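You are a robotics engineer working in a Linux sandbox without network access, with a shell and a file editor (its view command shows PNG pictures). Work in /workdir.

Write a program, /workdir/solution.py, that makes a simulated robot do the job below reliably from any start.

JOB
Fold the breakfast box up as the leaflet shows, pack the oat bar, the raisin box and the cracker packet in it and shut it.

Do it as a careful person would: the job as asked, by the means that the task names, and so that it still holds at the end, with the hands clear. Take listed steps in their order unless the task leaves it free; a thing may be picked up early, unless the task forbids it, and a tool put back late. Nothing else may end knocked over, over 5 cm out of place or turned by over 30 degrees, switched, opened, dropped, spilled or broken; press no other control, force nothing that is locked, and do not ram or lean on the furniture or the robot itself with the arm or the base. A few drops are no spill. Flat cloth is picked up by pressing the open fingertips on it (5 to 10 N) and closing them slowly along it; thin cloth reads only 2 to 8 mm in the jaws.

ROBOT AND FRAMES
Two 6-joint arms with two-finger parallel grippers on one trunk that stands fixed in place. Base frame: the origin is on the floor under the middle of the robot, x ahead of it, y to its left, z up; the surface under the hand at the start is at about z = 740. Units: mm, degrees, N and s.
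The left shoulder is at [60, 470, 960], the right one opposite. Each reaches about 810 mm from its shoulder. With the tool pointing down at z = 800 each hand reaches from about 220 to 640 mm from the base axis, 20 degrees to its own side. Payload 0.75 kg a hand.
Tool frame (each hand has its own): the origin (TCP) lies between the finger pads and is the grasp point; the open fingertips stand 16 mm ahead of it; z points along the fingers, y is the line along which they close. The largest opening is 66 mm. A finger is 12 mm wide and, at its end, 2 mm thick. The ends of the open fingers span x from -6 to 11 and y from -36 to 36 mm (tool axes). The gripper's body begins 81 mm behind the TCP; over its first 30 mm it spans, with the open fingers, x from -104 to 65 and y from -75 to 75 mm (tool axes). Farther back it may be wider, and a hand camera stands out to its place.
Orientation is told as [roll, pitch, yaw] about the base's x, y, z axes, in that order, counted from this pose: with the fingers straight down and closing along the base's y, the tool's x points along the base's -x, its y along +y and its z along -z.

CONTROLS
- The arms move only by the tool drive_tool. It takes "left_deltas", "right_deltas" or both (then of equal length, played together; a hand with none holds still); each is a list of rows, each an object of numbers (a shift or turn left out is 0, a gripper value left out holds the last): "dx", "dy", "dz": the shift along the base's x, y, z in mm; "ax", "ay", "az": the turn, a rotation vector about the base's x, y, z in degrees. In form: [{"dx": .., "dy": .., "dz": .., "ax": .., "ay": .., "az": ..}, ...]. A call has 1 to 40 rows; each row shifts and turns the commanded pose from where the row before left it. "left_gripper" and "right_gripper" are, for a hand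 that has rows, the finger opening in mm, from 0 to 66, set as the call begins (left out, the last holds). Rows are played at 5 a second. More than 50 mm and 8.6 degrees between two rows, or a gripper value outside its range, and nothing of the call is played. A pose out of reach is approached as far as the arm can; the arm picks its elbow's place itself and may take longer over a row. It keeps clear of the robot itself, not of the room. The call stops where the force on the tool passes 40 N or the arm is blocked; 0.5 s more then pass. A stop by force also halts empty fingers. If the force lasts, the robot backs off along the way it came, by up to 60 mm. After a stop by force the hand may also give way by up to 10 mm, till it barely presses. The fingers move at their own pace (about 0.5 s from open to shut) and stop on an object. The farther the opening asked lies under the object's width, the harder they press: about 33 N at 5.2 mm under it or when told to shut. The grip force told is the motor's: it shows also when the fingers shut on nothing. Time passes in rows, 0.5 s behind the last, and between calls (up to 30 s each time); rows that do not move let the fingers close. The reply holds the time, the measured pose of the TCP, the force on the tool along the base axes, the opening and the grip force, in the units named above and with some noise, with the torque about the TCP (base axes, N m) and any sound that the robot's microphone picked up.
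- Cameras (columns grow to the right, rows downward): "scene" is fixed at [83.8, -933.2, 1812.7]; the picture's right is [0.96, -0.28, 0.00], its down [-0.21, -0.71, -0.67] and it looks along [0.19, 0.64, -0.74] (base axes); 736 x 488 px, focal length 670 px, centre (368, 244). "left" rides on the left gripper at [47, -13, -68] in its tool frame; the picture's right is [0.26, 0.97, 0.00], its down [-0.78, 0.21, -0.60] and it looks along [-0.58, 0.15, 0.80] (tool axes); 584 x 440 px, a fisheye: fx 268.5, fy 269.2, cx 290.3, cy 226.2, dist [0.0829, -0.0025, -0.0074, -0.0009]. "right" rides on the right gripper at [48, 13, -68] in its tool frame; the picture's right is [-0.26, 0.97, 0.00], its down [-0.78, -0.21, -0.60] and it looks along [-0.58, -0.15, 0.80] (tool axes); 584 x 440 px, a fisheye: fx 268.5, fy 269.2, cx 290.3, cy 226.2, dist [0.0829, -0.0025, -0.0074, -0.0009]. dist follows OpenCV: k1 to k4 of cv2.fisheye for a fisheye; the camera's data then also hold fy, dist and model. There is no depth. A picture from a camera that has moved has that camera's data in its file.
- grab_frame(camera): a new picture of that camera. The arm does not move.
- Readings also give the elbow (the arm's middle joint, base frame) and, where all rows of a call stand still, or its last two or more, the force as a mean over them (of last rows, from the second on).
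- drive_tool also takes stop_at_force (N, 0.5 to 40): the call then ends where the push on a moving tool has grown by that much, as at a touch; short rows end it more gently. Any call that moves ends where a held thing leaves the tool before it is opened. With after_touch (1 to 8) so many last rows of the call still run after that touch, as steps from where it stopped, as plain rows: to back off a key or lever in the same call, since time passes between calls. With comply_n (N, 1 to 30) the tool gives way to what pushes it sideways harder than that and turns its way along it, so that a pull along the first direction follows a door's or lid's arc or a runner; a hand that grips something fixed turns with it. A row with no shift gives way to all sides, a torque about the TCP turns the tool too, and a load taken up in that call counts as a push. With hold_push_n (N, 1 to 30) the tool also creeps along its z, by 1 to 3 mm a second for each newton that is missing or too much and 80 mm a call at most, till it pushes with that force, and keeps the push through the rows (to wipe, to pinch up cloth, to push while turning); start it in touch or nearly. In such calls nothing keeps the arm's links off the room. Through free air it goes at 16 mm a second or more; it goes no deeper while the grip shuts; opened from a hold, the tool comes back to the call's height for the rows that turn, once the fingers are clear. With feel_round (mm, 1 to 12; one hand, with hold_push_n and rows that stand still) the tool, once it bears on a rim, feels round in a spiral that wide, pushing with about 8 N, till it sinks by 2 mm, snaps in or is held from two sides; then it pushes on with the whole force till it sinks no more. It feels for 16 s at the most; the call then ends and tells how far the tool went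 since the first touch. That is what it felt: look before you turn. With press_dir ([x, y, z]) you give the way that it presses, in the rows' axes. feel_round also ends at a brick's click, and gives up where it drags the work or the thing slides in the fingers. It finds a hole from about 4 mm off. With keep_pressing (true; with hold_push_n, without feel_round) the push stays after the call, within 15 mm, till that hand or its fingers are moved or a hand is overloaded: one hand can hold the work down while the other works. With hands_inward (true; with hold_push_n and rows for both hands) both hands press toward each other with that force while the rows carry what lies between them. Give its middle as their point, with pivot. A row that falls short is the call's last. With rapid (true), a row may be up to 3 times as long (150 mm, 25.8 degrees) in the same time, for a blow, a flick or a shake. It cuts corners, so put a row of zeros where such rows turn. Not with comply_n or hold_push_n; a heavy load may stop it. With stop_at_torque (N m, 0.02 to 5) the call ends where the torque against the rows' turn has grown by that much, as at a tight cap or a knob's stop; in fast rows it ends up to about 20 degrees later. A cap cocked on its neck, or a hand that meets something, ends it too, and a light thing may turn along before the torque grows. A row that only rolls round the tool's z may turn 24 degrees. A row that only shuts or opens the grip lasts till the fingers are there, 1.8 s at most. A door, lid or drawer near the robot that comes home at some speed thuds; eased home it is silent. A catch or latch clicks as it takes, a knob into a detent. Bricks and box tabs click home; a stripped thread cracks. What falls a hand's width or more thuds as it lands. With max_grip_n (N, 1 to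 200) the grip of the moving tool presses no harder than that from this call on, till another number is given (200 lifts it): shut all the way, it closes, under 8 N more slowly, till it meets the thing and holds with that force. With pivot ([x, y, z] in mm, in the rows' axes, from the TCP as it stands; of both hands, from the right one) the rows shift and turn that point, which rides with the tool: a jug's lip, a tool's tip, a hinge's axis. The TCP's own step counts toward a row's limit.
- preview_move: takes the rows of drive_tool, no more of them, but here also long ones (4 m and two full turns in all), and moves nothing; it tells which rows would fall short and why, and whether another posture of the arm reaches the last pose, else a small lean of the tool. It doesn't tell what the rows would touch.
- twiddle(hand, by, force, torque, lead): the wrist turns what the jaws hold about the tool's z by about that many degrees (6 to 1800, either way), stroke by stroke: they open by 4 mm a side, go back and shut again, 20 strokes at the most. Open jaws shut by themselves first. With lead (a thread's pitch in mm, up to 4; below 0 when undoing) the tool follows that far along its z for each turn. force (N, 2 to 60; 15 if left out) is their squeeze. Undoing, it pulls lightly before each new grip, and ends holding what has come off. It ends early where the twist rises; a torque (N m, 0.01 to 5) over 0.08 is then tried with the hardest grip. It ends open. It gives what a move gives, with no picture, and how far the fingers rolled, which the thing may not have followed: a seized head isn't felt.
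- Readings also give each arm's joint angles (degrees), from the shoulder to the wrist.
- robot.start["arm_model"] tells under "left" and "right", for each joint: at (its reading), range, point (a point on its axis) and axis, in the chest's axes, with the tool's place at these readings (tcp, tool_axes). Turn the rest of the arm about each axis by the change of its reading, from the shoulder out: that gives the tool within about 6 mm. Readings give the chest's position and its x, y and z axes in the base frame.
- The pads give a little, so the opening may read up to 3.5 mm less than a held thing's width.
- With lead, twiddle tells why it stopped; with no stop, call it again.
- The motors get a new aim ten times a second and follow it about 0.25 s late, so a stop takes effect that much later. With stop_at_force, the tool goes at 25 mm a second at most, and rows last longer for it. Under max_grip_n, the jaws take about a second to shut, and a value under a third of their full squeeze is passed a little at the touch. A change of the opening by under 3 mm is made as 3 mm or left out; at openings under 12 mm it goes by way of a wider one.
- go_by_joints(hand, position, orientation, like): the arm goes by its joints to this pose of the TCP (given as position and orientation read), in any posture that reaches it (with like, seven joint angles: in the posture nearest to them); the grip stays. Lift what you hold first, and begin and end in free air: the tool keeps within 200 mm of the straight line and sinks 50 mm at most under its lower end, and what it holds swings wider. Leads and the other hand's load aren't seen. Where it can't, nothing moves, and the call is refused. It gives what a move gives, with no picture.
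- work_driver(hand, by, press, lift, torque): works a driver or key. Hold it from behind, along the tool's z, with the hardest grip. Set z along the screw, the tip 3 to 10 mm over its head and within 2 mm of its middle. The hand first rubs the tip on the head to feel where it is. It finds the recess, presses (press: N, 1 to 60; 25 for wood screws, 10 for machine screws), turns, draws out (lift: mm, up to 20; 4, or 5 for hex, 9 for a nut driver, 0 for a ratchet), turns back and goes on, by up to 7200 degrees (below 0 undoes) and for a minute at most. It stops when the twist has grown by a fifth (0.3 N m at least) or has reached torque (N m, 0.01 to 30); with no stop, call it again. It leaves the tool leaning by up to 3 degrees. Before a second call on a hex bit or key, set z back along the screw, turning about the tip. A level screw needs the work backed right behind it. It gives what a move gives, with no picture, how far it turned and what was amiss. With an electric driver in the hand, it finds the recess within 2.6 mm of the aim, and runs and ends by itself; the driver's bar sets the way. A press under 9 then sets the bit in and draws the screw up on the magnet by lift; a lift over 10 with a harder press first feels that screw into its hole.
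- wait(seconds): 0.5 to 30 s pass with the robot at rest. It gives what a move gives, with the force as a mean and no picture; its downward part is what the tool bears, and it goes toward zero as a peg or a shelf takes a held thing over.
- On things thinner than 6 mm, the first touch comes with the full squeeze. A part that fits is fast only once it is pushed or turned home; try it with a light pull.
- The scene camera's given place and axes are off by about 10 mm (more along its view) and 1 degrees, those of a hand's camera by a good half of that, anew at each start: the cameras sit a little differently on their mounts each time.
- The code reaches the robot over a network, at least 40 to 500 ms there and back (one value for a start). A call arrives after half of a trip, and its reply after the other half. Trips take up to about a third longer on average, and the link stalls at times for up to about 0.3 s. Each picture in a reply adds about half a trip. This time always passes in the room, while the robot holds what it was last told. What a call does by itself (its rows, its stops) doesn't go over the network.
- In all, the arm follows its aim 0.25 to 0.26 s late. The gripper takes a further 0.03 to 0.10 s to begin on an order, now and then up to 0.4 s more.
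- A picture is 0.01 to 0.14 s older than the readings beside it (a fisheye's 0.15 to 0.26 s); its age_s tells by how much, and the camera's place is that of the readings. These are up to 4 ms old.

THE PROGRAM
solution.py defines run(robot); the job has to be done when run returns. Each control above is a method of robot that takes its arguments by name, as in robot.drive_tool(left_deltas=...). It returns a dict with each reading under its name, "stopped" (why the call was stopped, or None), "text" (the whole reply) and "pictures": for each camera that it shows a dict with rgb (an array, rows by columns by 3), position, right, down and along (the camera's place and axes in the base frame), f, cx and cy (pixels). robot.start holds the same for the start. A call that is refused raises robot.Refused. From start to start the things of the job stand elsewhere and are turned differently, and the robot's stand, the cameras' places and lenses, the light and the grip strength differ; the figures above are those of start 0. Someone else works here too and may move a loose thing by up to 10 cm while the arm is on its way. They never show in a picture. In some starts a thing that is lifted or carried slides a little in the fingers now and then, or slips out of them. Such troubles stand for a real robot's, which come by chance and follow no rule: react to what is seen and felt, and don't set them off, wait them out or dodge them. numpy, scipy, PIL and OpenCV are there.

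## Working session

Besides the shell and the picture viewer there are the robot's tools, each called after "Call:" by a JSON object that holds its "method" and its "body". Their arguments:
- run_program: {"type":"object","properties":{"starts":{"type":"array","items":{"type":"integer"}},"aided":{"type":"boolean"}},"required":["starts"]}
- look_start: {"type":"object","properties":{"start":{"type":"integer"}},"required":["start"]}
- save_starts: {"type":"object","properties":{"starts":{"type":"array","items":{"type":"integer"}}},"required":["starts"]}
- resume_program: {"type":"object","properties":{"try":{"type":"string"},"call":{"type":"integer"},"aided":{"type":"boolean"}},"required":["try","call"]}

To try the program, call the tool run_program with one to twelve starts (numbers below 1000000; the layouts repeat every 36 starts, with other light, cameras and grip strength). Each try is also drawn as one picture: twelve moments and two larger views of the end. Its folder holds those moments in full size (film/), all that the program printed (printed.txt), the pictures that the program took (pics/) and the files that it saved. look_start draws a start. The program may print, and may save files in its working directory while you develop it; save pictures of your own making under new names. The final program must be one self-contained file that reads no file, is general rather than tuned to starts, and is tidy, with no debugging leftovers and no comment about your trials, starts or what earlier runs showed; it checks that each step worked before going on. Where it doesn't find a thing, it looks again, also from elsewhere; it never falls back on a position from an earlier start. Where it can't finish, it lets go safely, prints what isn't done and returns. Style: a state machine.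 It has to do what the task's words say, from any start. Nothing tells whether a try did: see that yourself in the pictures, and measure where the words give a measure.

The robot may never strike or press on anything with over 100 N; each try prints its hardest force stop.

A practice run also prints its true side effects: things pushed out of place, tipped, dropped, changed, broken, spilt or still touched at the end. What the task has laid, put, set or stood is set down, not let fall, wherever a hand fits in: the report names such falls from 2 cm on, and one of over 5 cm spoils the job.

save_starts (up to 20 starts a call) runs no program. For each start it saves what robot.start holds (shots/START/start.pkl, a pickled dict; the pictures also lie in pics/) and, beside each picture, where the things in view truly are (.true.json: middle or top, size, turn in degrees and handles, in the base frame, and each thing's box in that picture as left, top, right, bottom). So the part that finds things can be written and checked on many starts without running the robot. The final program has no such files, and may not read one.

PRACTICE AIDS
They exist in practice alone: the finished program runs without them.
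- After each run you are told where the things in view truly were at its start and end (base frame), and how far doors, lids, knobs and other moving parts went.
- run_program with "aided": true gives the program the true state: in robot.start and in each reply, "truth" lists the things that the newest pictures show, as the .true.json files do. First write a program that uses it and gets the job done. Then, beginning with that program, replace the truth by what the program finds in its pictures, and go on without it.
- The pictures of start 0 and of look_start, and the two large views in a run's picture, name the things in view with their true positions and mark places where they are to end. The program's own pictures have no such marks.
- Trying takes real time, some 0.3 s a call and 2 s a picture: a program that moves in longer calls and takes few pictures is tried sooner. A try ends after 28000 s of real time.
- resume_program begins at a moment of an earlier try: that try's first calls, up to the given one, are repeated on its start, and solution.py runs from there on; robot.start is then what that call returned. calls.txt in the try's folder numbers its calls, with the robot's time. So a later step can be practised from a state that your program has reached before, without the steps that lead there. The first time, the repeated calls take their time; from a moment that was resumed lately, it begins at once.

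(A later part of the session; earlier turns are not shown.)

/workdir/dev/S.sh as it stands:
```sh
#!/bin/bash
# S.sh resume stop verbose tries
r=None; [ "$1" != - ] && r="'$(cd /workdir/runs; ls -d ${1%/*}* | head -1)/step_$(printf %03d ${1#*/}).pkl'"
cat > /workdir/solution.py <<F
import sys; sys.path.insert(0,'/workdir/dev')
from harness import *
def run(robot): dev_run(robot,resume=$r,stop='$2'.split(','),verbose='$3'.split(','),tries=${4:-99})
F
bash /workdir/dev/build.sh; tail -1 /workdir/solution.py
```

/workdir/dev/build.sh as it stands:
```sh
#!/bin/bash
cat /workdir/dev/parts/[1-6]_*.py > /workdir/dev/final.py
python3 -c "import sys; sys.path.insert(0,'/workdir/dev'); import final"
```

Call:
{"method": "run_program", "body": {"starts": [20,21,22,23,24,25]}}

```text
start 20: the program ran to its end; ended at 1141 s after 619 calls; force stops 0; side effects: none; picture: runs/116_start20/film.png
truly, at the start (base frame, mm): breakfast box middle [299.0, -127.0, 741.0], turned -171.0 degrees; oat bar middle [517.0, -41.0, 750.0], turned -43.0 degrees; breakfast box inside top [299.0, -128.0, 743.0], turned -171.0 degrees; raisin box middle [311.0, 137.0, 749.0], turned 35.0 degrees; cracker packet middle [501.0, 151.0, 750.0], turned 139.0 degrees; breakfast box left side middle [418.0, -108.0, 741.0], turned to 0.0 degrees (shut 90.0, open 0.0); breakfast box back wall middle [319.0, -251.0, 741.0], turned to -0.0 degrees (shut 90.0, open 0.0); breakfast box right side middle [180.0, -146.0, 741.0], turned to 0.0 degrees (shut 90.0, open 0.0); breakfast box front wall middle [279.0, -3.0, 741.0], turned to -0.0 degrees (shut 90.0, open 0.0); breakfast box left back ear middle [438.0, -231.0, 741.0], turned to 0.0 degrees (shut 90.0, open 0.0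); breakfast box inner wall middle [270.0, 51.0, 741.0], turned to 0.0 degrees (shut 90.0, open 0.0); breakfast box wall top middle [275.0, 24.0, 741.0], turned to 0.0 degrees (shut 90.0, open 0.0); breakfast box left front ear middle [398.0, 18.0, 741.0], turned to -0.0 degrees (shut 90.0, open 0.0); breakfast box right back ear middle [200.0, -270.0, 741.0], turned to 0.0 degrees (shut 90.0, open 0.0); breakfast box right front ear middle [160.0, -20.0, 741.0], turned to -0.0 degrees (shut 90.0, open 0.0); breakfast box lid middle [338.0, -370.0, 741.0], turned to 0.0 degrees (shut 90.0, open 0.0)
truly, at the end (base frame, mm): breakfast box wall top middle [372.0, 277.0, 790.0], turned to 81.0 degrees (shut 90.0, open 0.0); breakfast box front wall middle [372.0, 280.0, 766.0], turned to 89.5 degrees (shut 90.0, open 0.0); breakfast box inner wall middle [372.0, 273.0, 767.0], turned to 98.1 degrees (shut 90.0, open 0.0); breakfast box back wall middle [365.0, 76.0, 766.0], turned to 87.5 degrees (shut 90.0, open 0.0); breakfast box lid middle [368.0, 171.0, 786.0], turned to 94.4 degrees (shut 90.0, open 0.0); breakfast box left side middle [465.0, 175.0, 766.0], turned to 90.7 degrees (shut 90.0, open 0.0); breakfast box right side middle [272.0, 182.0, 766.0], turned to 90.7 degrees (shut 90.0, open 0.0)
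truly, parts that move: breakfast box left side turns from 90 (shut) to 0 (open) degrees: 0 at the start, 0 to 160.9 on the way, 90.7 at the end; breakfast box back wall turns from 90 (shut) to 0 (open) degrees: -0 at the start, -0.7 to 90.5 on the way, 87.5 at the end; breakfast box right side turns from 90 (shut) to 0 (open) degrees: 0 at the start, 0 to 161.4 on the way, 90.7 at the end; breakfast box front wall turns from 90 (shut) to 0 (open) degrees: -0 at the start, -0.2 to 90.6 on the way, 89.5 at the end; breakfast box left back ear turns from 90 (shut) to 0 (open) degrees: 0 at the start, -77.9 to 166 on the way, 89.5 at the end; breakfast box inner wall turns from 90 (shut) to 0 (open) degrees: 0 at the start, -0.1 to 111 on the way, 98.1 at the end; breakfast box wall top turns from 90 (shut) to 0 (open) degrees: 0 at the start, -0.8 to 106.9 on the way, 81 at the end; breakfast box left front ear turns from 90 (shut) to 0 (open) degrees: -0 at the start, -77.9 to 165.4 on the way, 89.6 at the end
The box is folded, packed and shut.

start 21: the program ran to its end; ended at 1153 s after 616 calls; force stops 0; side effects: none; picture: runs/116_start21/film.png
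truly, at the start (base frame, mm): breakfast box middle [377.0, -63.0, 741.0], turned 141.0 degrees; oat bar middle [328.0, 354.0, 750.0], turned 93.0 degrees; breakfast box inside top [376.0, -65.0, 743.0], turned 141.0 degrees; raisin box middle [440.0, 307.0, 749.0], turned -67.0 degrees; cracker packet middle [285.0, 177.0, 750.0], turned -154.0 degrees; breakfast box right side middle [283.0, 13.0, 741.0], turned to 0.0 degrees (shut 90.0, open 0.0); breakfast box back wall middle [297.0, -161.0, 741.0], turned to -0.0 degrees (shut 90.0, open 0.0); breakfast box front wall middle [457.0, 34.0, 741.0], turned to -0.0 degrees (shut 90.0, open 0.0); breakfast box right back ear middle [204.0, -84.0, 741.0], turned to 0.0 degrees (shut 90.0, open 0.0); breakfast box left side middle [470.0, -140.0, 741.0], turned to 0.0 degrees (shut 90.0, open 0.0); breakfast box wall top middle [474.0, 55.0, 741.0], turned to -0.0 degrees (shut 90.0, open 0.0); breakfast box right front ear middle [364.0, 112.0, 741.0], turned to -0.0 degrees (shut 90.0, open 0.0); breakfast box left back ear middle [390.0, -237.0, 741.0], turned to 0.0 degrees (shut 90.0, open 0.0); breakfast box inner wall middle [491.0, 76.0, 741.0], turned to 0.0 degrees (shut 90.0, open 0.0); breakfast box left front ear middle [551.0, -42.0, 741.0], turned to -0.0 degrees (shut 90.0, open 0.0); breakfast box lid middle [220.0, -254.0, 741.0], turned to -0.0 degrees (shut 90.0, open 0.0)
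truly, at the end (base frame, mm): breakfast box inside top [383.0, 168.0, 743.0], turned 180.0 degrees; breakfast box wall top middle [383.0, 268.0, 790.0], turned to 79.8 degrees (shut 90.0, open 0.0); breakfast box front wall middle [383.0, 272.0, 766.0], turned to 89.5 degrees (shut 90.0, open 0.0); breakfast box inner wall middle [383.0, 264.0, 767.0], turned to 99.3 degrees (shut 90.0, open 0.0); breakfast box back wall middle [383.0, 67.0, 766.0], turned to 87.5 degrees (shut 90.0, open 0.0); breakfast box lid middle [383.0, 163.0, 786.0], turned to 94.4 degrees (shut 90.0, open 0.0); breakfast box left side middle [479.0, 170.0, 766.0], turned to 90.2 degrees (shut 90.0, open 0.0); breakfast box right side middle [287.0, 170.0, 766.0], turned to 90.8 degrees (shut 90.0, open 0.0); breakfast box right lid wing middle [291.0, 165.0, 767.0], turned to 89.9 degrees (shut 90.0, open 0.0); leaflet middle [728.0, -16.0, 873.0], turned -105.0 degrees
truly, parts that move: breakfast box right side turns from 90 (shut) to 0 (open) degrees: 0 at the start, 0 to 161.1 on the way, 90.8 at the end; breakfast box back wall turns from 90 (shut) to 0 (open) degrees: -0 at the start, -0.2 to 90.5 on the way, 87.5 at the end; breakfast box front wall turns from 90 (shut) to 0 (open) degrees: -0 at the start, -0.2 to 90.6 on the way, 89.5 at the end; breakfast box right back ear turns from 90 (shut) to 0 (open) degrees: 0 at the start, -78.8 to 165.9 on the way, 89.5 at the end; breakfast box left side turns from 90 (shut) to 0 (open) degrees: 0 at the start, 0 to 161 on the way, 90.2 at the end; breakfast box wall top turns from 90 (shut) to 0 (open) degrees: -0 at the start, -0.2 to 100.9 on the way, 79.8 at the end; breakfast box right front ear turns from 90 (shut) to 0 (open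) degrees: -0 at the start, -78.8 to 164.8 on the way, 89.6 at the end; breakfast box left back ear turns from 90 (shut) to 0 (open) degrees: 0 at the start, -78 to 166.1 on the way, 89.4 at the end
Setback at moving the tray: the raisin box is not in the fingers
The box is folded, packed and shut.

start 22: the program ran to its end; ended at 1072 s after 623 calls; force stops 0; side effects: none; picture: runs/116_start22/film.png
truly, at the start (base frame, mm): breakfast box middle [440.0, -198.0, 741.0], turned -158.0 degrees; oat bar middle [327.0, 44.0, 750.0], turned -77.0 degrees; breakfast box inside top [441.0, -200.0, 743.0], turned -158.0 degrees; raisin box middle [397.0, 304.0, 749.0], turned -75.0 degrees; cracker packet middle [449.0, 90.0, 750.0], turned 11.0 degrees; breakfast box inner wall middle [372.0, -31.0, 741.0], turned to 0.0 degrees (shut 90.0, open 0.0); breakfast box right front ear middle [280.0, -126.0, 741.0], turned to -0.0 degrees (shut 90.0, open 0.0); breakfast box right side middle [328.0, -244.0, 741.0], turned to 0.0 degrees (shut 90.0, open 0.0); breakfast box wall top middle [382.0, -56.0, 741.0], turned to 0.0 degrees (shut 90.0, open 0.0); breakfast box front wall middle [393.0, -82.0, 741.0], turned to -0.0 degrees (shut 90.0, open 0.0); breakfast box left front ear middle [504.0, -35.0, 741.0], turned to -0.0 degrees (shut 90.0, open 0.0); breakfast box right back ear middle [376.0, -360.0, 741.0], turned to 0.0 degrees (shut 90.0, open 0.0); breakfast box back wall middle [488.0, -315.0, 741.0], turned to -0.0 degrees (shut 90.0, open 0.0); breakfast box left side middle [552.0, -153.0, 741.0], turned to 0.0 degrees (shut 90.0, open 0.0); breakfast box left back ear middle [599.0, -269.0, 741.0], turned to 0.0 degrees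 (shut 90.0, open 0.0)
truly, at the end (base frame, mm): breakfast box wall top middle [375.0, 246.0, 790.0], turned to 81.4 degrees (shut 90.0, open 0.0); breakfast box front wall middle [375.0, 249.0, 766.0], turned to 89.5 degrees (shut 90.0, open 0.0); breakfast box inner wall middle [375.0, 242.0, 767.0], turned to 97.7 degrees (shut 90.0, open 0.0); breakfast box back wall middle [380.0, 44.0, 766.0], turned to 87.5 degrees (shut 90.0, open 0.0); breakfast box lid middle [378.0, 140.0, 786.0], turned to 94.4 degrees (shut 90.0, open 0.0); breakfast box left side middle [474.0, 150.0, 766.0], turned to 90.1 degrees (shut 90.0, open 0.0); breakfast box right side middle [281.0, 144.0, 766.0], turned to 91.2 degrees (shut 90.0, open 0.0)
truly, parts that move: breakfast box inner wall turns from 90 (shut) to 0 (open) degrees: 0 at the start, 0 to 111.4 on the way, 97.7 at the end; breakfast box right front ear turns from 90 (shut) to 0 (open) degrees: -0 at the start, -78.7 to 163.7 on the way, 89.6 at the end; breakfast box right side turns from 90 (shut) to 0 (open) degrees: 0 at the start, 0 to 161.1 on the way, 91.2 at the end; breakfast box wall top turns from 90 (shut) to 0 (open) degrees: 0 at the start, -0.2 to 98.2 on the way, 81.4 at the end; breakfast box front wall turns from 90 (shut) to 0 (open) degrees: -0 at the start, -0.2 to 90.6 on the way, 89.5 at the end; breakfast box left front ear turns from 90 (shut) to 0 (open) degrees: -0 at the start, -76.3 to 164.5 on the way, 89.6 at the end; breakfast box right back ear turns from 90 (shut) to 0 (open) degrees: 0 at the start, -78.7 to 165.7 on the way, 89.5 at the end; breakfast box back wall turns from 90 (shut) to 0 (open) degrees: -0 at the start, -0.4 to 90.5 on the way, 87.5 at the end
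The box is folded, packed and shut.

start 23: the program ran to its end; ended at 583 s after 348 calls; force stops 0; side effects: none; picture: runs/116_start23/film.png
truly, at the start (base frame, mm): breakfast box middle [286.0, -210.0, 741.0], turned -177.0 degrees; oat bar middle [366.0, 187.0, 750.0], turned -34.0 degrees; breakfast box inside top [286.0, -212.0, 743.0], turned -177.0 degrees; raisin box middle [422.0, 72.0, 749.0], turned -59.0 degrees; cracker packet middle [545.0, 130.0, 750.0], turned 57.0 degrees; breakfast box front wall middle [279.0, -85.0, 741.0], turned to -0.0 degrees (shut 90.0, open 0.0); breakfast box left side middle [406.0, -204.0, 741.0], turned to 0.0 degrees (shut 90.0, open 0.0); breakfast box wall top middle [278.0, -57.0, 741.0], turned to 0.0 degrees (shut 90.0, open 0.0); breakfast box left front ear middle [399.0, -77.0, 741.0], turned to -0.0 degrees (shut 90.0, open 0.0); breakfast box inner wall middle [276.0, -31.0, 741.0], turned to 0.0 degrees (shut 90.0, open 0.0); breakfast box right side middle [165.0, -217.0, 741.0], turned to 0.0 degrees (shut 90.0, open 0.0); breakfast box right front ear middle [159.0, -90.0, 741.0], turned to -0.0 degrees (shut 90.0, open 0.0); breakfast box back wall middle [293.0, -336.0, 741.0], turned to -0.0 degrees (shut 90.0, open 0.0); breakfast box left back ear middle [413.0, -329.0, 741.0], turned to 0.0 degrees (shut 90.0, open 0.0); breakfast box right back ear middle [172.0, -342.0, 741.0], turned to 0.0 degrees (shut 90.0, open 0.0); leaflet middle [670.0, -214.0, 873.0], turned -89.0 degrees
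truly, at the end (base frame, mm): breakfast box middle [376.0, -60.0, 742.0], turned 177.0 degrees; oat bar middle [356.0, 361.0, 750.0], turned 0.0 degrees; breakfast box inside top [376.0, -61.0, 743.0], turned 177.0 degrees; raisin box middle [468.0, 360.0, 749.0], turned 1.0 degrees; cracker packet middle [570.0, 350.0, 750.0], turned -1.0 degrees; breakfast box inner wall middle [386.0, 120.0, 742.0], turned to 0.0 degrees (shut 90.0, open 0.0); breakfast box wall top middle [384.0, 93.0, 742.0], turned to -0.0 degrees (shut 90.0, open 0.0); breakfast box lid middle [363.0, -306.0, 741.0], turned to 0.1 degrees (shut 90.0, open 0.0); breakfast box back wall middle [369.0, -185.0, 742.0], turned to -0.2 degrees (shut 90.0, open 0.0); breakfast box front wall middle [383.0, 66.0, 742.0], turned to 0.3 degrees (shut 90.0, open 0.0); breakfast box right front ear middle [267.0, 67.0, 765.0], turned to -39.5 degrees (shut 90.0, open 0.0); breakfast box right back ear middle [256.0, -172.0, 766.0], turned to -39.9 degrees (shut 90.0, open 0.0); breakfast box left lid wing middle [474.0, -315.0, 742.0], turned to 0.4 degrees (shut 90.0, open 0.0); breakfast box right lid wing middle [252.0, -303.0, 742.0], turned to 0.2 degrees (shut 90.0, open 0.0); breakfast box left back ear middle [490.0, -191.0, 742.0], turned to 0.3 degrees (shut 90.0, open 0.0); breakfast box left front ear middle [503.0, 61.0, 742.0], turned to 0.4 degrees (shut 90.0, open 0.0)
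truly, parts that move: breakfast box front wall turns from 90 (shut) to 0 (open) degrees: -0 at the start, -0.1 to 0.6 on the way, 0.3 at the end; breakfast box left side turns from 90 (shut) to 0 (open) degrees: 0 at the start, 0 to 0.7 on the way, 0.7 at the end; breakfast box wall top turns from 90 (shut) to 0 (open) degrees: 0 at the start, -0.1 to 0 on the way, -0 at the end; breakfast box left front ear turns from 90 (shut) to 0 (open) degrees: -0 at the start, -0 to 0.5 on the way, 0.4 at the end; breakfast box inner wall turns from 90 (shut) to 0 (open) degrees: 0 at the start, 0 to 0.1 on the way, 0 at the end; breakfast box right side turns from 90 (shut) to 0 (open) degrees: 0 at the start, 0 to 161.3 on the way, 89.7 at the end; breakfast box right front ear turns from 90 (shut) to 0 (open) degrees: -0 at the start, -78.9 to -0 on the way, -39.5 at the end; breakfast box back wall turns from 90 (shut) to 0 (open) degrees: -0 at the start, -0.8 to 0.3 on the way, -0.2 at the end
Setback at laying the blank out: the box has been moved
Setback at the side walls: the box has been moved
Setback at the side walls: the box has been moved
Setback at the side walls: the box has been moved
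Setback at the side walls: the box has been moved
Setback at the side walls: the box has been moved
Setback at the side walls: the box has been moved
Gave up (placing the box for the side walls: 14 tries). Not done: the side walls, the ears, the front wall, moving the tray, the back wall, the lid's wings, the lid's flap, packing, shutting the lid.

start 24: the program ran to its end; ended at 1457 s after 668 calls; force stops 1, the hardest at 40 N; side effects: none; picture: runs/116_start24/film.png
truly, at the start (base frame, mm): breakfast box middle [385.0, -207.0, 741.0], turned 177.0 degrees; oat bar middle [609.0, 146.0, 750.0], turned -146.0 degrees; breakfast box inside top [385.0, -209.0, 743.0], turned 177.0 degrees; raisin box middle [343.0, 44.0, 749.0], turned -166.0 degrees; cracker packet middle [354.0, 170.0, 750.0], turned -67.0 degrees; breakfast box front wall middle [391.0, -82.0, 741.0], turned to -0.0 degrees (shut 90.0, open 0.0); breakfast box right side middle [265.0, -202.0, 741.0], turned to 0.0 degrees (shut 90.0, open 0.0); breakfast box wall top middle [393.0, -54.0, 741.0], turned to 0.0 degrees (shut 90.0, open 0.0); breakfast box left side middle [506.0, -213.0, 741.0], turned to 0.0 degrees (shut 90.0, open 0.0); breakfast box right front ear middle [271.0, -74.0, 741.0], turned to -0.0 degrees (shut 90.0, open 0.0); breakfast box back wall middle [379.0, -333.0, 741.0], turned to -0.0 degrees (shut 90.0, open 0.0); breakfast box inner wall middle [394.0, -28.0, 741.0], turned to 0.0 degrees (shut 90.0, open 0.0); breakfast box left front ear middle [512.0, -86.0, 741.0], turned to -0.0 degrees (shut 90.0, open 0.0); breakfast box right back ear middle [259.0, -327.0, 741.0], turned to 0.0 degrees (shut 90.0, open 0.0); breakfast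 box left back ear middle [499.0, -338.0, 741.0], turned to 0.0 degrees (shut 90.0, open 0.0); breakfast box lid middle [373.0, -453.0, 741.0], turned to 0.0 degrees (shut 90.0, open 0.0)
truly, at the end (base frame, mm): breakfast box wall top middle [379.0, 267.0, 790.0], turned to 81.9 degrees (shut 90.0, open 0.0); breakfast box front wall middle [379.0, 270.0, 766.0], turned to 89.5 degrees (shut 90.0, open 0.0); breakfast box inner wall middle [379.0, 264.0, 767.0], turned to 98.4 degrees (shut 90.0, open 0.0); breakfast box back wall middle [372.0, 66.0, 766.0], turned to 87.5 degrees (shut 90.0, open 0.0); breakfast box lid middle [375.0, 162.0, 786.0], turned to 94.5 degrees (shut 90.0, open 0.0); breakfast box left side middle [472.0, 165.0, 766.0], turned to 89.9 degrees (shut 90.0, open 0.0); breakfast box right side middle [279.0, 172.0, 766.0], turned to 90.6 degrees (shut 90.0, open 0.0)
truly, parts that move: breakfast box front wall turns from 90 (shut) to 0 (open) degrees: -0 at the start, -0.2 to 90.6 on the way, 89.5 at the end; breakfast box right side turns from 90 (shut) to 0 (open) degrees: 0 at the start, 0 to 161.5 on the way, 90.6 at the end; breakfast box wall top turns from 90 (shut) to 0 (open) degrees: 0 at the start, -0.2 to 101.2 on the way, 81.9 at the end; breakfast box left side turns from 90 (shut) to 0 (open) degrees: 0 at the start, 0 to 161.3 on the way, 89.9 at the end; breakfast box right front ear turns from 90 (shut) to 0 (open) degrees: -0 at the start, -78.9 to 164.1 on the way, 89.6 at the end; breakfast box back wall turns from 90 (shut) to 0 (open) degrees: -0 at the start, -0.5 to 90.5 on the way, 87.5 at the end; breakfast box inner wall turns from 90 (shut) to 0 (open) degrees: 0 at the start, 0 to 110.9 on the way,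 98.4 at the end; breakfast box left front ear turns from 90 (shut) to 0 (open) degrees: -0 at the start, -78.9 to 164.9 on the way, 89.6 at the end
Setback at laying the blank out: stopped in row 20 (right hand): the force on the tool passed its limit at 40 N (the readings are from after the stop); the commanded pose is now the measured one
The box is folded, packed and shut.

start 25: the program ran to its end; ended at 1166 s after 674 calls; force stops 1, the hardest at 40 N; side effects: none; picture: runs/116_start25/film.png
truly, at the start (base frame, mm): breakfast box middle [386.0, -86.0, 741.0], turned 178.0 degrees; oat bar middle [346.0, 238.0, 750.0], turned 49.0 degrees; breakfast box inside top [386.0, -87.0, 743.0], turned 178.0 degrees; raisin box middle [572.0, 153.0, 749.0], turned -70.0 degrees; cracker packet middle [522.0, 309.0, 750.0], turned -132.0 degrees; breakfast box right side middle [266.0, -81.0, 741.0], turned to 0.0 degrees (shut 90.0, open 0.0); breakfast box right front ear middle [271.0, 46.0, 741.0], turned to -0.0 degrees (shut 90.0, open 0.0); breakfast box inner wall middle [394.0, 94.0, 741.0], turned to 0.0 degrees (shut 90.0, open 0.0); breakfast box front wall middle [391.0, 40.0, 741.0], turned to -0.0 degrees (shut 90.0, open 0.0); breakfast box wall top middle [393.0, 67.0, 741.0], turned to 0.0 degrees (shut 90.0, open 0.0); breakfast box right back ear middle [261.0, -206.0, 741.0], turned to 0.0 degrees (shut 90.0, open 0.0); breakfast box back wall middle [381.0, -211.0, 741.0], turned to -0.0 degrees (shut 90.0, open 0.0); breakfast box left front ear middle [512.0, 37.0, 741.0], turned to -0.0 degrees (shut 90.0, open 0.0); breakfast box left side middle [507.0, -91.0, 741.0], turned to 0.0 degrees (shut 90.0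, open 0.0); breakfast box left back ear middle [502.0, -216.0, 741.0], turned to 0.0 degrees (shut 90.0, open 0.0); breakfast box right lid wing middle [266.0, -331.0, 741.0], turned to 0.0 degrees (shut 90.0, open 0.0)
truly, at the end (base frame, mm): breakfast box middle [434.0, 230.0, 741.0], turned -177.0 degrees; oat bar middle [439.0, 179.0, 753.0], turned 4.0 degrees; breakfast box inside top [434.0, 229.0, 743.0], turned -177.0 degrees; raisin box middle [468.0, 257.0, 752.0], turned 94.0 degrees; cracker packet middle [399.0, 256.0, 753.0], turned 93.0 degrees; breakfast box lid flap middle [452.0, -68.0, 887.0], turned to 62.3 degrees (shut 90.0, open 0.0)
truly, parts that move: breakfast box right side turns from 90 (shut) to 0 (open) degrees: 0 at the start, 0 to 149.9 on the way, 88.8 at the end; breakfast box right front ear turns from 90 (shut) to 0 (open) degrees: -0 at the start, -36.9 to 165.1 on the way, 89.6 at the end; breakfast box inner wall turns from 90 (shut) to 0 (open) degrees: 0 at the start, 0 to 108 on the way, 98.1 at the end; breakfast box front wall turns from 90 (shut) to 0 (open) degrees: -0 at the start, -0.2 to 90.8 on the way, 89.5 at the end; breakfast box wall top turns from 90 (shut) to 0 (open) degrees: 0 at the start, -0.6 to 103.6 on the way, 81 at the end; breakfast box right back ear turns from 90 (shut) to 0 (open) degrees: 0 at the start, -36.8 to 165.1 on the way, 87.7 at the end; breakfast box back wall turns from 90 (shut) to 0 (open) degrees: -0 at the start, -0.7 to 91.2 on the way, 10.3 at the end; breakfast box left front ear turns from 90 (shut) to 0 (open) degrees: -0 at the start, -77.6 to 165.4 on the way, 89.6 at the end
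Setback at shutting the lid: stopped in row 2 (left hand): the arm was blocked (hand on something outside); the commanded pose is now the measured one
Setback at shutting the lid: stopped in row 13 (right hand): the force on the tool passed its limit at 40 N (the readings are from after the stop); the commanded pose is now the measured one
Setback at shutting the lid: the right hand cannot reach its goal
Setback at shutting the lid: the right hand cannot reach its goal
Setback at shutting the lid: the right hand cannot reach its goal
Setback at shutting the lid: the right hand cannot reach its goal
Setback at shutting the lid: the right hand cannot reach its goal
Setback at shutting the lid: the right hand cannot reach its goal
Gave up (setbacks at shutting the lid: 8 tries). Not done: shutting the lid.
```

View /workdir/runs/116_start23/film.png

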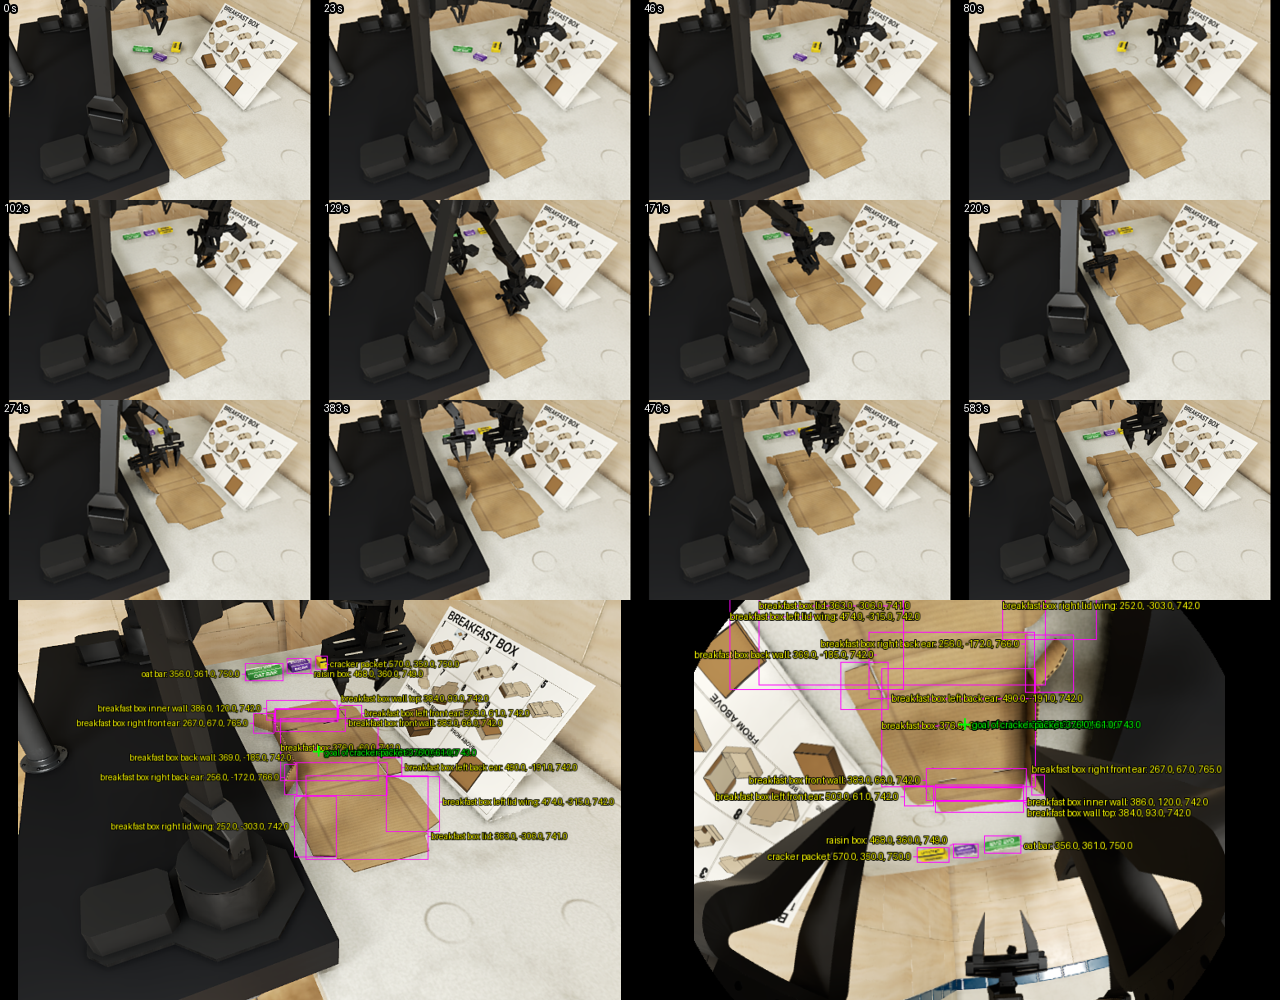

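View /workdir/runs/116_start25/film.png

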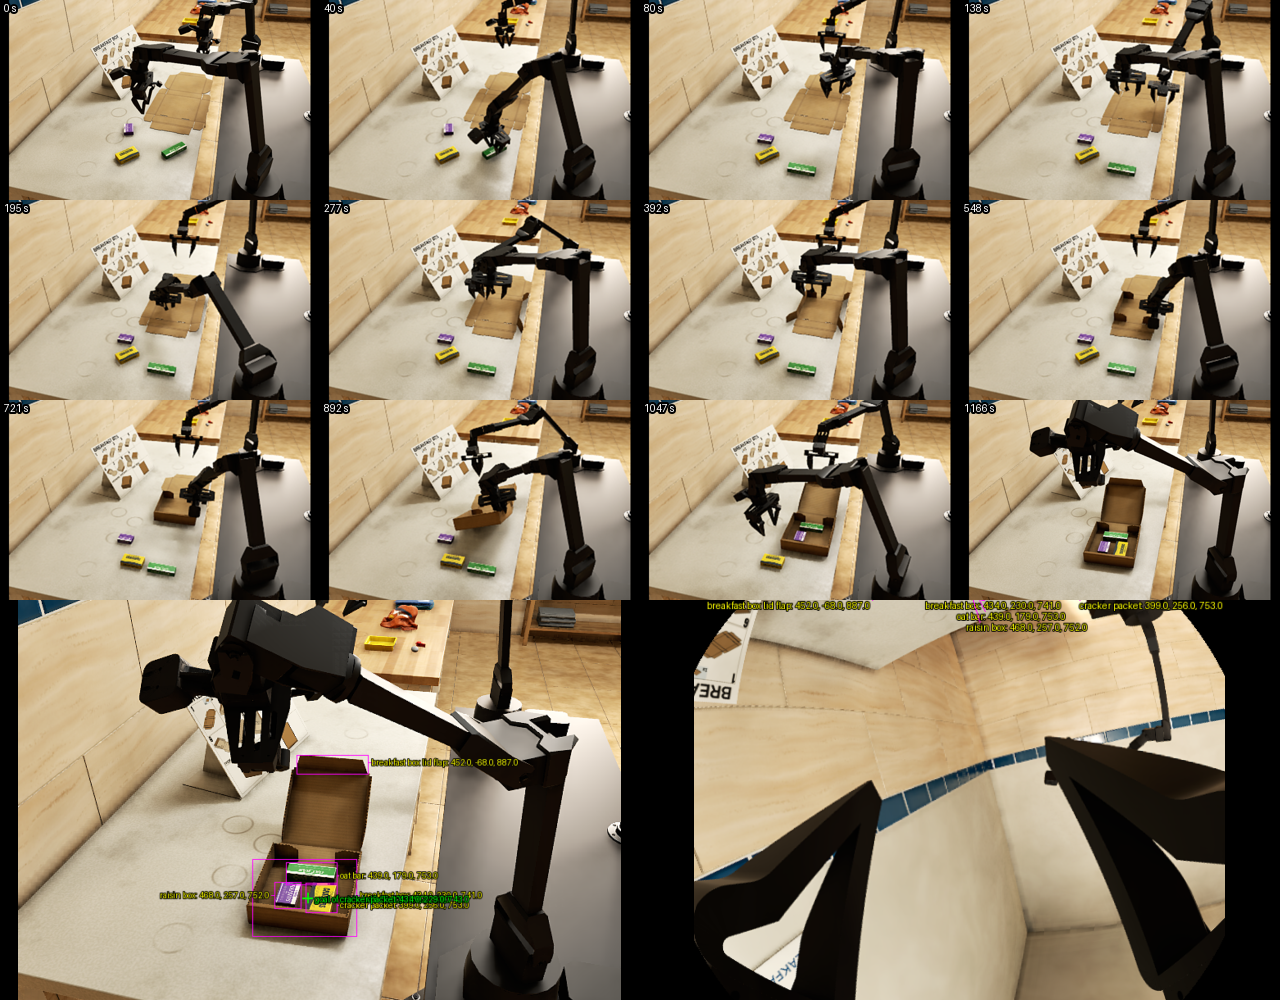

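```bash
cd /workdir; ls runs/116_start23 runs/116_start23/pics | head -30; ls runs/116_start23/pics | wc -l; ls runs/116_start25/pics | tail -40 | tr '\n' ' '; tail -75 runs/116_start25/calls.txt | tr '\n' ';' | cut -c1-2500
```

```text
runs/116_start23:
calls.txt
film
film.png
pics
printed.txt
solution.py

runs/116_start23/pics:
000_left.json
000_left.png
000_right.json
000_right.png
000_scene.json
000_scene.png
003_right.json
003_right.png
004_left.json
004_left.png
007_right.json
007_right.png
008_left.json
008_left.png
011_right.json
011_right.png
012_left.json
012_left.png
015_right.json
015_right.png
016_left.json
194
615_right.json 615_right.png 617_left.json 617_left.png 620_left.json 620_left.png 631_left.json 631_left.png 633_left.json 633_left.png 634_right.json 634_right.png 636_left.json 636_left.png 639_left.json 639_left.png 649_left.json 649_left.png 651_left.json 651_left.png 652_right.json 652_right.png 655_left.json 655_left.png 658_left.json 658_left.png 668_left.json 668_left.png 670_left.json 670_left.png 671_right.json 671_right.png 673_left.json 673_left.png 693_left.json 693_left.png 694_right.json 694_right.png 696_left.json 696_left.png 600 1047.4 s preview_move;601 1049.6 s drive_tool;602 1049.8 s grab_frame;603 1051.2 s drive_tool;604 1052.8 s drive_tool;605 1054.4 s drive_tool;606 1060.2 s drive_tool;607 1061.5 s drive_tool;608 1062.9 s drive_tool;609 1063.9 s drive_tool;610 1065.3 s drive_tool;611 1068.4 s drive_tool;612 1068.5 s grab_frame;613 1073.2 s drive_tool;614 1073.3 s grab_frame;615 1073.5 s grab_frame;616 1077.8 s drive_tool;617 1078.0 s grab_frame;618 1079.5 s drive_tool;619 1083.7 s drive_tool;620 1085.5 s drive_tool;621 1088.2 s drive_tool;622 1089.6 s drive_tool;623 1091.4 s drive_tool;624 1093.0 s drive_tool;625 1094.6 s drive_tool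;626 1096.4 s drive_tool;627 1097.8 s drive_tool;628 1098.8 s drive_tool;629 1099.8 s drive_tool;630 1101.3 s drive_tool;631 1102.3 s drive_tool;632 1103.6 s drive_tool;633 1104.6 s drive_tool;634 1106.2 s drive_tool;635 1111.9 s drive_tool;636 1112.0 s grab_frame;637 1112.2 s grab_frame;638 1118.0 s drive_tool;639 1118.1 s grab_frame;640 1119.7 s drive_tool;641 1123.3 s drive_tool;642 1126.4 s drive_tool;643 1127.4 s drive_tool;644 1130.9 s drive_tool;645 1131.9 s drive_tool;646 1134.1 s drive_tool;647 1135.1 s drive_tool;648 1136.5 s drive_tool;649 1137.6 s drive_tool;650 1138.8 s drive_tool;651 1139.8 s drive_tool;652 1141.3 s drive_tool;653 1142.3 s drive_tool;654 1143.5 s drive_tool;655 1144.6 s drive_tool;656 1145.8 s drive_tool;657 1146.8 s drive_tool;658 1148.0 s drive_tool;659 1149.2 s drive_tool;660 1150.7 s drive_tool;661 1151.7 s drive_tool;662 1153.1 s drive_tool;663 1153.9 s drive_tool;664 1155.2 s drive_tool;665 1156.0 s drive_tool;666 1157.2 s drive_tool;667 1158.0 s drive_tool;668 1159.4 s drive_tool;669 1160.3 s drive_tool;670 1161.7 s drive_tool;671 1162.5 s drive_tool;672 1163.7 s drive_tool;673 1164.5 s drive_tool;674 1165.7 s drive_tool;
```

```bash
cd /workdir; cp solution.py dev/final_v1.py; bash dev/S.sh - none shut_lid,drag_blank,sweep
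```

```text
def run(robot): dev_run(robot,resume=None,stop='none'.split(','),verbose='shut_lid,drag_blank,sweep'.split(','),tries=99)
```

Call:
{"method": "run_program", "body": {"starts": [23,25,24], "aided": true}}

```text
start 23: the program ran to its end; ended at 356 s after 217 calls; force stops 0; side effects: none; picture: runs/117_start23/film.png
truly, at the start (base frame, mm): breakfast box middle [286.0, -210.0, 741.0], turned -177.0 degrees; oat bar middle [366.0, 187.0, 750.0], turned -34.0 degrees; breakfast box inside top [286.0, -212.0, 743.0], turned -177.0 degrees; raisin box middle [422.0, 72.0, 749.0], turned -59.0 degrees; cracker packet middle [545.0, 130.0, 750.0], turned 57.0 degrees; breakfast box front wall middle [279.0, -85.0, 741.0], turned to -0.0 degrees (shut 90.0, open 0.0); breakfast box left side middle [406.0, -204.0, 741.0], turned to 0.0 degrees (shut 90.0, open 0.0); breakfast box wall top middle [278.0, -57.0, 741.0], turned to 0.0 degrees (shut 90.0, open 0.0); breakfast box left front ear middle [399.0, -77.0, 741.0], turned to -0.0 degrees (shut 90.0, open 0.0); breakfast box inner wall middle [276.0, -31.0, 741.0], turned to 0.0 degrees (shut 90.0, open 0.0); breakfast box right side middle [165.0, -217.0, 741.0], turned to 0.0 degrees (shut 90.0, open 0.0); breakfast box right front ear middle [159.0, -90.0, 741.0], turned to -0.0 degrees (shut 90.0, open 0.0); breakfast box back wall middle [293.0, -336.0, 741.0], turned to -0.0 degrees (shut 90.0, open 0.0); breakfast box left back ear middle [413.0, -329.0, 741.0], turned to 0.0 degrees (shut 90.0, open 0.0); breakfast box right back ear middle [172.0, -342.0, 741.0], turned to 0.0 degrees (shut 90.0, open 0.0); leaflet middle [670.0, -214.0, 873.0], turned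 -89.0 degrees
truly, at the end (base frame, mm): breakfast box middle [403.0, -55.0, 742.0], turned -178.0 degrees; oat bar middle [360.0, 360.0, 750.0], turned 0.0 degrees; breakfast box inside top [403.0, -57.0, 743.0], turned -178.0 degrees; raisin box middle [472.0, 360.0, 749.0], turned 1.0 degrees; cracker packet middle [571.0, 351.0, 750.0], turned 0.0 degrees; breakfast box inner wall middle [397.0, 125.0, 742.0], turned to 0.1 degrees (shut 90.0, open 0.0); breakfast box wall top middle [398.0, 98.0, 742.0], turned to -0.1 degrees (shut 90.0, open 0.0); breakfast box back wall middle [407.0, -181.0, 742.0], turned to -0.0 degrees (shut 90.0, open 0.0); breakfast box front wall middle [399.0, 71.0, 742.0], turned to -0.0 degrees (shut 90.0, open 0.0); breakfast box right back ear middle [288.0, -184.0, 751.0], turned to 0.1 degrees (shut 90.0, open 0.0); breakfast box lid middle [410.0, -301.0, 741.0], turned to 0.0 degrees (shut 90.0, open 0.0); breakfast box right front ear middle [280.0, 68.0, 751.0], turned to 0.1 degrees (shut 90.0, open 0.0); breakfast box left front ear middle [519.0, 76.0, 742.0], turned to 0.4 degrees (shut 90.0, open 0.0); breakfast box left back ear middle [527.0, -177.0, 742.0], turned to 0.0 degrees (shut 90.0, open 0.0); breakfast box right lid wing middle [300.0, -308.0, 742.0], turned to 0.4 degrees (shut 90.0, open 0.0); breakfast box left lid wing middle [521.0, -301.0, 742.0], turned to 0.3 degrees (shut 90.0, open 0.0)
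truly, parts that move: breakfast box front wall turns from 90 (shut) to 0 (open) degrees: -0 at the start, -0.1 to 0.5 on the way, -0 at the end; breakfast box left side turns from 90 (shut) to 0 (open) degrees: 0 at the start, 0 to 0.2 on the way, 0.2 at the end; breakfast box wall top turns from 90 (shut) to 0 (open) degrees: 0 at the start, -0.2 to 0 on the way, -0.1 at the end; breakfast box left front ear turns from 90 (shut) to 0 (open) degrees: -0 at the start, -0 to 0.4 on the way, 0.4 at the end; breakfast box inner wall turns from 90 (shut) to 0 (open) degrees: 0 at the start, 0 to 0.2 on the way, 0.1 at the end; breakfast box right side turns from 90 (shut) to 0 (open) degrees: 0 at the start, 0 to 53.3 on the way, 22.9 at the end; breakfast box right front ear turns from 90 (shut) to 0 (open) degrees: -0 at the start, -0 to 0.1 on the way, 0.1 at the end; breakfast box back wall turns from 90 (shut) to 0 (open) degrees: -0 at the start, -0.1 to 0.2 on the way, -0 at the end
Setback at the side walls: the box has been moved
Setback at the side walls: the box has been moved
Setback at the side walls: the box has been moved
Gave up (setbacks at the side walls: 3 tries). Not done: the side walls, the ears, the front wall, moving the tray, the back wall, the lid's wings, the lid's flap, packing, shutting the lid.

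start 25: the program ran to its end; ended at 1117 s after 635 calls; force stops 0; side effects: none; picture: runs/117_start25/film.png
truly, at the start (base frame, mm): breakfast box middle [386.0, -86.0, 741.0], turned 178.0 degrees; oat bar middle [346.0, 238.0, 750.0], turned 49.0 degrees; breakfast box inside top [386.0, -87.0, 743.0], turned 178.0 degrees; raisin box middle [572.0, 153.0, 749.0], turned -70.0 degrees; cracker packet middle [522.0, 309.0, 750.0], turned -132.0 degrees; breakfast box right side middle [266.0, -81.0, 741.0], turned to 0.0 degrees (shut 90.0, open 0.0); breakfast box right front ear middle [271.0, 46.0, 741.0], turned to -0.0 degrees (shut 90.0, open 0.0); breakfast box inner wall middle [394.0, 94.0, 741.0], turned to 0.0 degrees (shut 90.0, open 0.0); breakfast box front wall middle [391.0, 40.0, 741.0], turned to -0.0 degrees (shut 90.0, open 0.0); breakfast box wall top middle [393.0, 67.0, 741.0], turned to 0.0 degrees (shut 90.0, open 0.0); breakfast box right back ear middle [261.0, -206.0, 741.0], turned to 0.0 degrees (shut 90.0, open 0.0); breakfast box back wall middle [381.0, -211.0, 741.0], turned to -0.0 degrees (shut 90.0, open 0.0); breakfast box left front ear middle [512.0, 37.0, 741.0], turned to -0.0 degrees (shut 90.0, open 0.0); breakfast box left side middle [507.0, -91.0, 741.0], turned to 0.0 degrees (shut 90.0, open 0.0); breakfast box left back ear middle [502.0, -216.0, 741.0], turned to 0.0 degrees (shut 90.0, open 0.0); breakfast box right lid wing middle [266.0, -331.0, 741.0], turned to 0.0 degrees (shut 90.0, open 0.0)
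truly, at the end (base frame, mm): breakfast box wall top middle [387.0, 265.0, 790.0], turned to 80.4 degrees (shut 90.0, open 0.0); breakfast box front wall middle [387.0, 268.0, 766.0], turned to 89.5 degrees (shut 90.0, open 0.0); breakfast box inner wall middle [387.0, 261.0, 767.0], turned to 98.6 degrees (shut 90.0, open 0.0); breakfast box back wall middle [384.0, 64.0, 766.0], turned to 87.5 degrees (shut 90.0, open 0.0); breakfast box lid middle [386.0, 159.0, 786.0], turned to 94.4 degrees (shut 90.0, open 0.0); breakfast box left side middle [482.0, 165.0, 766.0], turned to 89.7 degrees (shut 90.0, open 0.0); breakfast box right side middle [290.0, 168.0, 766.0], turned to 91.4 degrees (shut 90.0, open 0.0); breakfast box right lid wing middle [293.0, 164.0, 767.0], turned to 89.1 degrees (shut 90.0, open 0.0)
truly, parts that move: breakfast box right side turns from 90 (shut) to 0 (open) degrees: 0 at the start, 0 to 161.1 on the way, 91.4 at the end; breakfast box right front ear turns from 90 (shut) to 0 (open) degrees: -0 at the start, -78.9 to 165.1 on the way, 89.6 at the end; breakfast box inner wall turns from 90 (shut) to 0 (open) degrees: 0 at the start, 0 to 110.3 on the way, 98.6 at the end; breakfast box front wall turns from 90 (shut) to 0 (open) degrees: -0 at the start, -0.2 to 90.6 on the way, 89.5 at the end; breakfast box wall top turns from 90 (shut) to 0 (open) degrees: 0 at the start, -0.2 to 104.1 on the way, 80.4 at the end; breakfast box right back ear turns from 90 (shut) to 0 (open) degrees: 0 at the start, -78.9 to 167.8 on the way, 89.5 at the end; breakfast box back wall turns from 90 (shut) to 0 (open) degrees: -0 at the start, -0.5 to 90.5 on the way, 87.5 at the end; breakfast box left front ear turns from 90 (shut) to 0 (open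) degrees: -0 at the start, -78.3 to 165.2 on the way, 89.6 at the end
The box is folded, packed and shut.

start 24: the program ran to its end; ended at 1397 s after 639 calls; force stops 0; side effects: none; picture: runs/117_start24/film.png
truly, at the start (base frame, mm): breakfast box middle [385.0, -207.0, 741.0], turned 177.0 degrees; oat bar middle [609.0, 146.0, 750.0], turned -146.0 degrees; breakfast box inside top [385.0, -209.0, 743.0], turned 177.0 degrees; raisin box middle [343.0, 44.0, 749.0], turned -166.0 degrees; cracker packet middle [354.0, 170.0, 750.0], turned -67.0 degrees; breakfast box front wall middle [391.0, -82.0, 741.0], turned to -0.0 degrees (shut 90.0, open 0.0); breakfast box right side middle [265.0, -202.0, 741.0], turned to 0.0 degrees (shut 90.0, open 0.0); breakfast box wall top middle [393.0, -54.0, 741.0], turned to 0.0 degrees (shut 90.0, open 0.0); breakfast box left side middle [506.0, -213.0, 741.0], turned to 0.0 degrees (shut 90.0, open 0.0); breakfast box right front ear middle [271.0, -74.0, 741.0], turned to -0.0 degrees (shut 90.0, open 0.0); breakfast box back wall middle [379.0, -333.0, 741.0], turned to -0.0 degrees (shut 90.0, open 0.0); breakfast box inner wall middle [394.0, -28.0, 741.0], turned to 0.0 degrees (shut 90.0, open 0.0); breakfast box left front ear middle [512.0, -86.0, 741.0], turned to -0.0 degrees (shut 90.0, open 0.0); breakfast box right back ear middle [259.0, -327.0, 741.0], turned to 0.0 degrees (shut 90.0, open 0.0); breakfast box left back ear middle [499.0, -338.0, 741.0], turned to 0.0 degrees (shut 90.0, open 0.0); breakfast box lid middle [373.0, -453.0, 741.0], turned to 0.0 degrees (shut 90.0, open 0.0)
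truly, at the end (base frame, mm): breakfast box wall top middle [387.0, 265.0, 790.0], turned to 80.4 degrees (shut 90.0, open 0.0); breakfast box front wall middle [388.0, 268.0, 766.0], turned to 89.5 degrees (shut 90.0, open 0.0); breakfast box inner wall middle [387.0, 261.0, 767.0], turned to 98.6 degrees (shut 90.0, open 0.0); breakfast box back wall middle [378.0, 64.0, 766.0], turned to 87.5 degrees (shut 90.0, open 0.0); breakfast box lid middle [382.0, 160.0, 786.0], turned to 94.4 degrees (shut 90.0, open 0.0); breakfast box right side middle [287.0, 171.0, 766.0], turned to 91.4 degrees (shut 90.0, open 0.0); breakfast box left side middle [479.0, 162.0, 766.0], turned to 90.0 degrees (shut 90.0, open 0.0)
truly, parts that move: breakfast box front wall turns from 90 (shut) to 0 (open) degrees: -0 at the start, -0.1 to 90.6 on the way, 89.5 at the end; breakfast box right side turns from 90 (shut) to 0 (open) degrees: 0 at the start, 0 to 161.7 on the way, 91.4 at the end; breakfast box wall top turns from 90 (shut) to 0 (open) degrees: 0 at the start, -0.7 to 103.8 on the way, 80.4 at the end; breakfast box left side turns from 90 (shut) to 0 (open) degrees: 0 at the start, 0 to 161.1 on the way, 90 at the end; breakfast box right front ear turns from 90 (shut) to 0 (open) degrees: -0 at the start, -78.9 to 164.7 on the way, 89.6 at the end; breakfast box back wall turns from 90 (shut) to 0 (open) degrees: -0 at the start, -0.5 to 90.5 on the way, 87.5 at the end; breakfast box inner wall turns from 90 (shut) to 0 (open) degrees: 0 at the start, -0.1 to 110.6 on the way, 98.6 at the end; breakfast box left front ear turns from 90 (shut) to 0 (open) degrees: -0 at the start, -78.8 to 167 on the way, 89.6 at the end
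The box is folded, packed and shut.
```

```bash
cd /workdir; cut -c1-190 runs/117_start23/log.txt | grep -v 'packets\|drag_blank:' | head -90; cat dev/show.py
```

```text
FIND_BOX 0
MAKE_ROOM 12
  > move_packet oat bar
MAKE_ROOM 31
  > move_packet raisin box
MAKE_ROOM 46
  > move_packet cracker packet
  > nudge_packet cracker packet
MAKE_ROOM 54
  > move_packet cracker packet
MAKE_ROOM 72
LAY_OUT 72
  blank 75 t109 [293 -218 2.8] err [7.1 -8.1 -0.3]  0/0
  > move_box
  > drag_blank
LAY_OUT 82
  blank 85 t130 [384 -81 4.9] err [4.9 -9.9 0.3]  0/0
  > move_box
  > drag_blank
LAY_OUT 92
  blank 95 t148 [396 -59 3.1] err [3.7 -10.9 0.4]  0/0
  observe False 97 t152 [396 -59 3.1] err [3.7 -11.0 0.5]  0/0
  observe False 100 t159 [395 -56 2.7] err [2.9 -8.2 0.1]  0/0
  observe False 110 t180 [399 -44 4.2] err [6.8 3.5 1.6]  0/0
SIDE_WALLS 110
  survey 113 t184 [391 -24 2.3] err [-1.2 24 -0.3]  0/0
  > move_box
  > drag_blank
PRINT Setback at the side walls: the box has been moved
  > let_go
SIDE_WALLS 119
  survey 122 t200 [391 -23 2.4] err [-1.2 25 -0.3]  0/0
  > move_box
  > drag_blank
SIDE_WALLS 128
  survey 131 t217 [401 -52 -0.1] err [0.1 23 -0.4]  0/0
  > nip right near side
SIDE_WALLS 140
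  survey 143 t236 [401 -50 -0.2] err [0.3 23 -0.3]  0/0 ns 3/(2.9)
  > nip right near side
SIDE_WALLS 151
  survey 154 t254 [401 -76 -0.9] err [0.2 -4.0 -0.5]  0/0 ns 10/(14.3)
  > move_box
  > drag_blank
SIDE_WALLS 161
  survey 164 t271 [403 -32 1.4] err [0.7 21 -0.5]  0/0
  > move_box
  > drag_blank
PRINT Setback at the side walls: the box has been moved
  > let_go
SIDE_WALLS 170
  survey 173 t287 [403 -33 1.5] err [0.8 19.8 -0.4]  0/0
  > move_box
  > drag_blank
SIDE_WALLS 179
  survey 182 t304 [401 -55 -0.1] err [1.3 18.6 -0.4]  0/0
PRINT Setback at the side walls: the box has been moved
  > let_go
SIDE_WALLS 188
  survey 191 t314 [401 -56 -0.2] err [1.3 18.3 -0.5]  0/0 ns 13/(14.3) nfe -32/0.1 nbe -21/0.1
  > nip right near side
SIDE_WALLS 198
  survey 201 t328 [402 -74 -0.6] err [1.2 -3.0 -0.6]  0/0 ns 18/(22.9) nfe -32/0.1 nbe -21/0.1
  > move_box
  > drag_blank
SIDE_WALLS 208
  survey 211 t345 [404 -38 1.2] err [1.2 16.8 -0.6]  0/0 ns 18/(22.9) nfe -32/0.1 nbe -21/0.1
  > move_box
  > drag_blank
  > let_go
PRINT Gave up (setbacks at the side walls: 3 tries). Not done: the side walls, the ears, the front wall, moving the tray, the back wall, the lid's wings, the lid's flap, packing, shutting th
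END 217 t 356.0
import sys; from off2 import *
d=sorted(glob.glob('/workdir/runs/%s*'%sys.argv[1]))[0]; fs=sorted(glob.glob(d+'/im_*.pkl'))
sel=[f for f in fs if int(f[-7:-4]) in map(int,sys.argv[3].split(','))] if ',' in sys.argv[3] else fs[-int(sys.argv[3]):]
ims=[]
for f in sel:
    p=loadpic(f); w=p.world; o=d+'/obs_%03d.pkl'
    for k in (0,1):
        if os.path.exists(o%(int(f[-7:-4])+k)): w=pickle.load(open(o%(int(f[-7:-4])+k),'rb'))[-1]; break
    ims.append(draw(w,p,float(sys.argv[4]) if len(sys.argv)>4 else 1))
tile(ims,int(sys.argv[2]))
```

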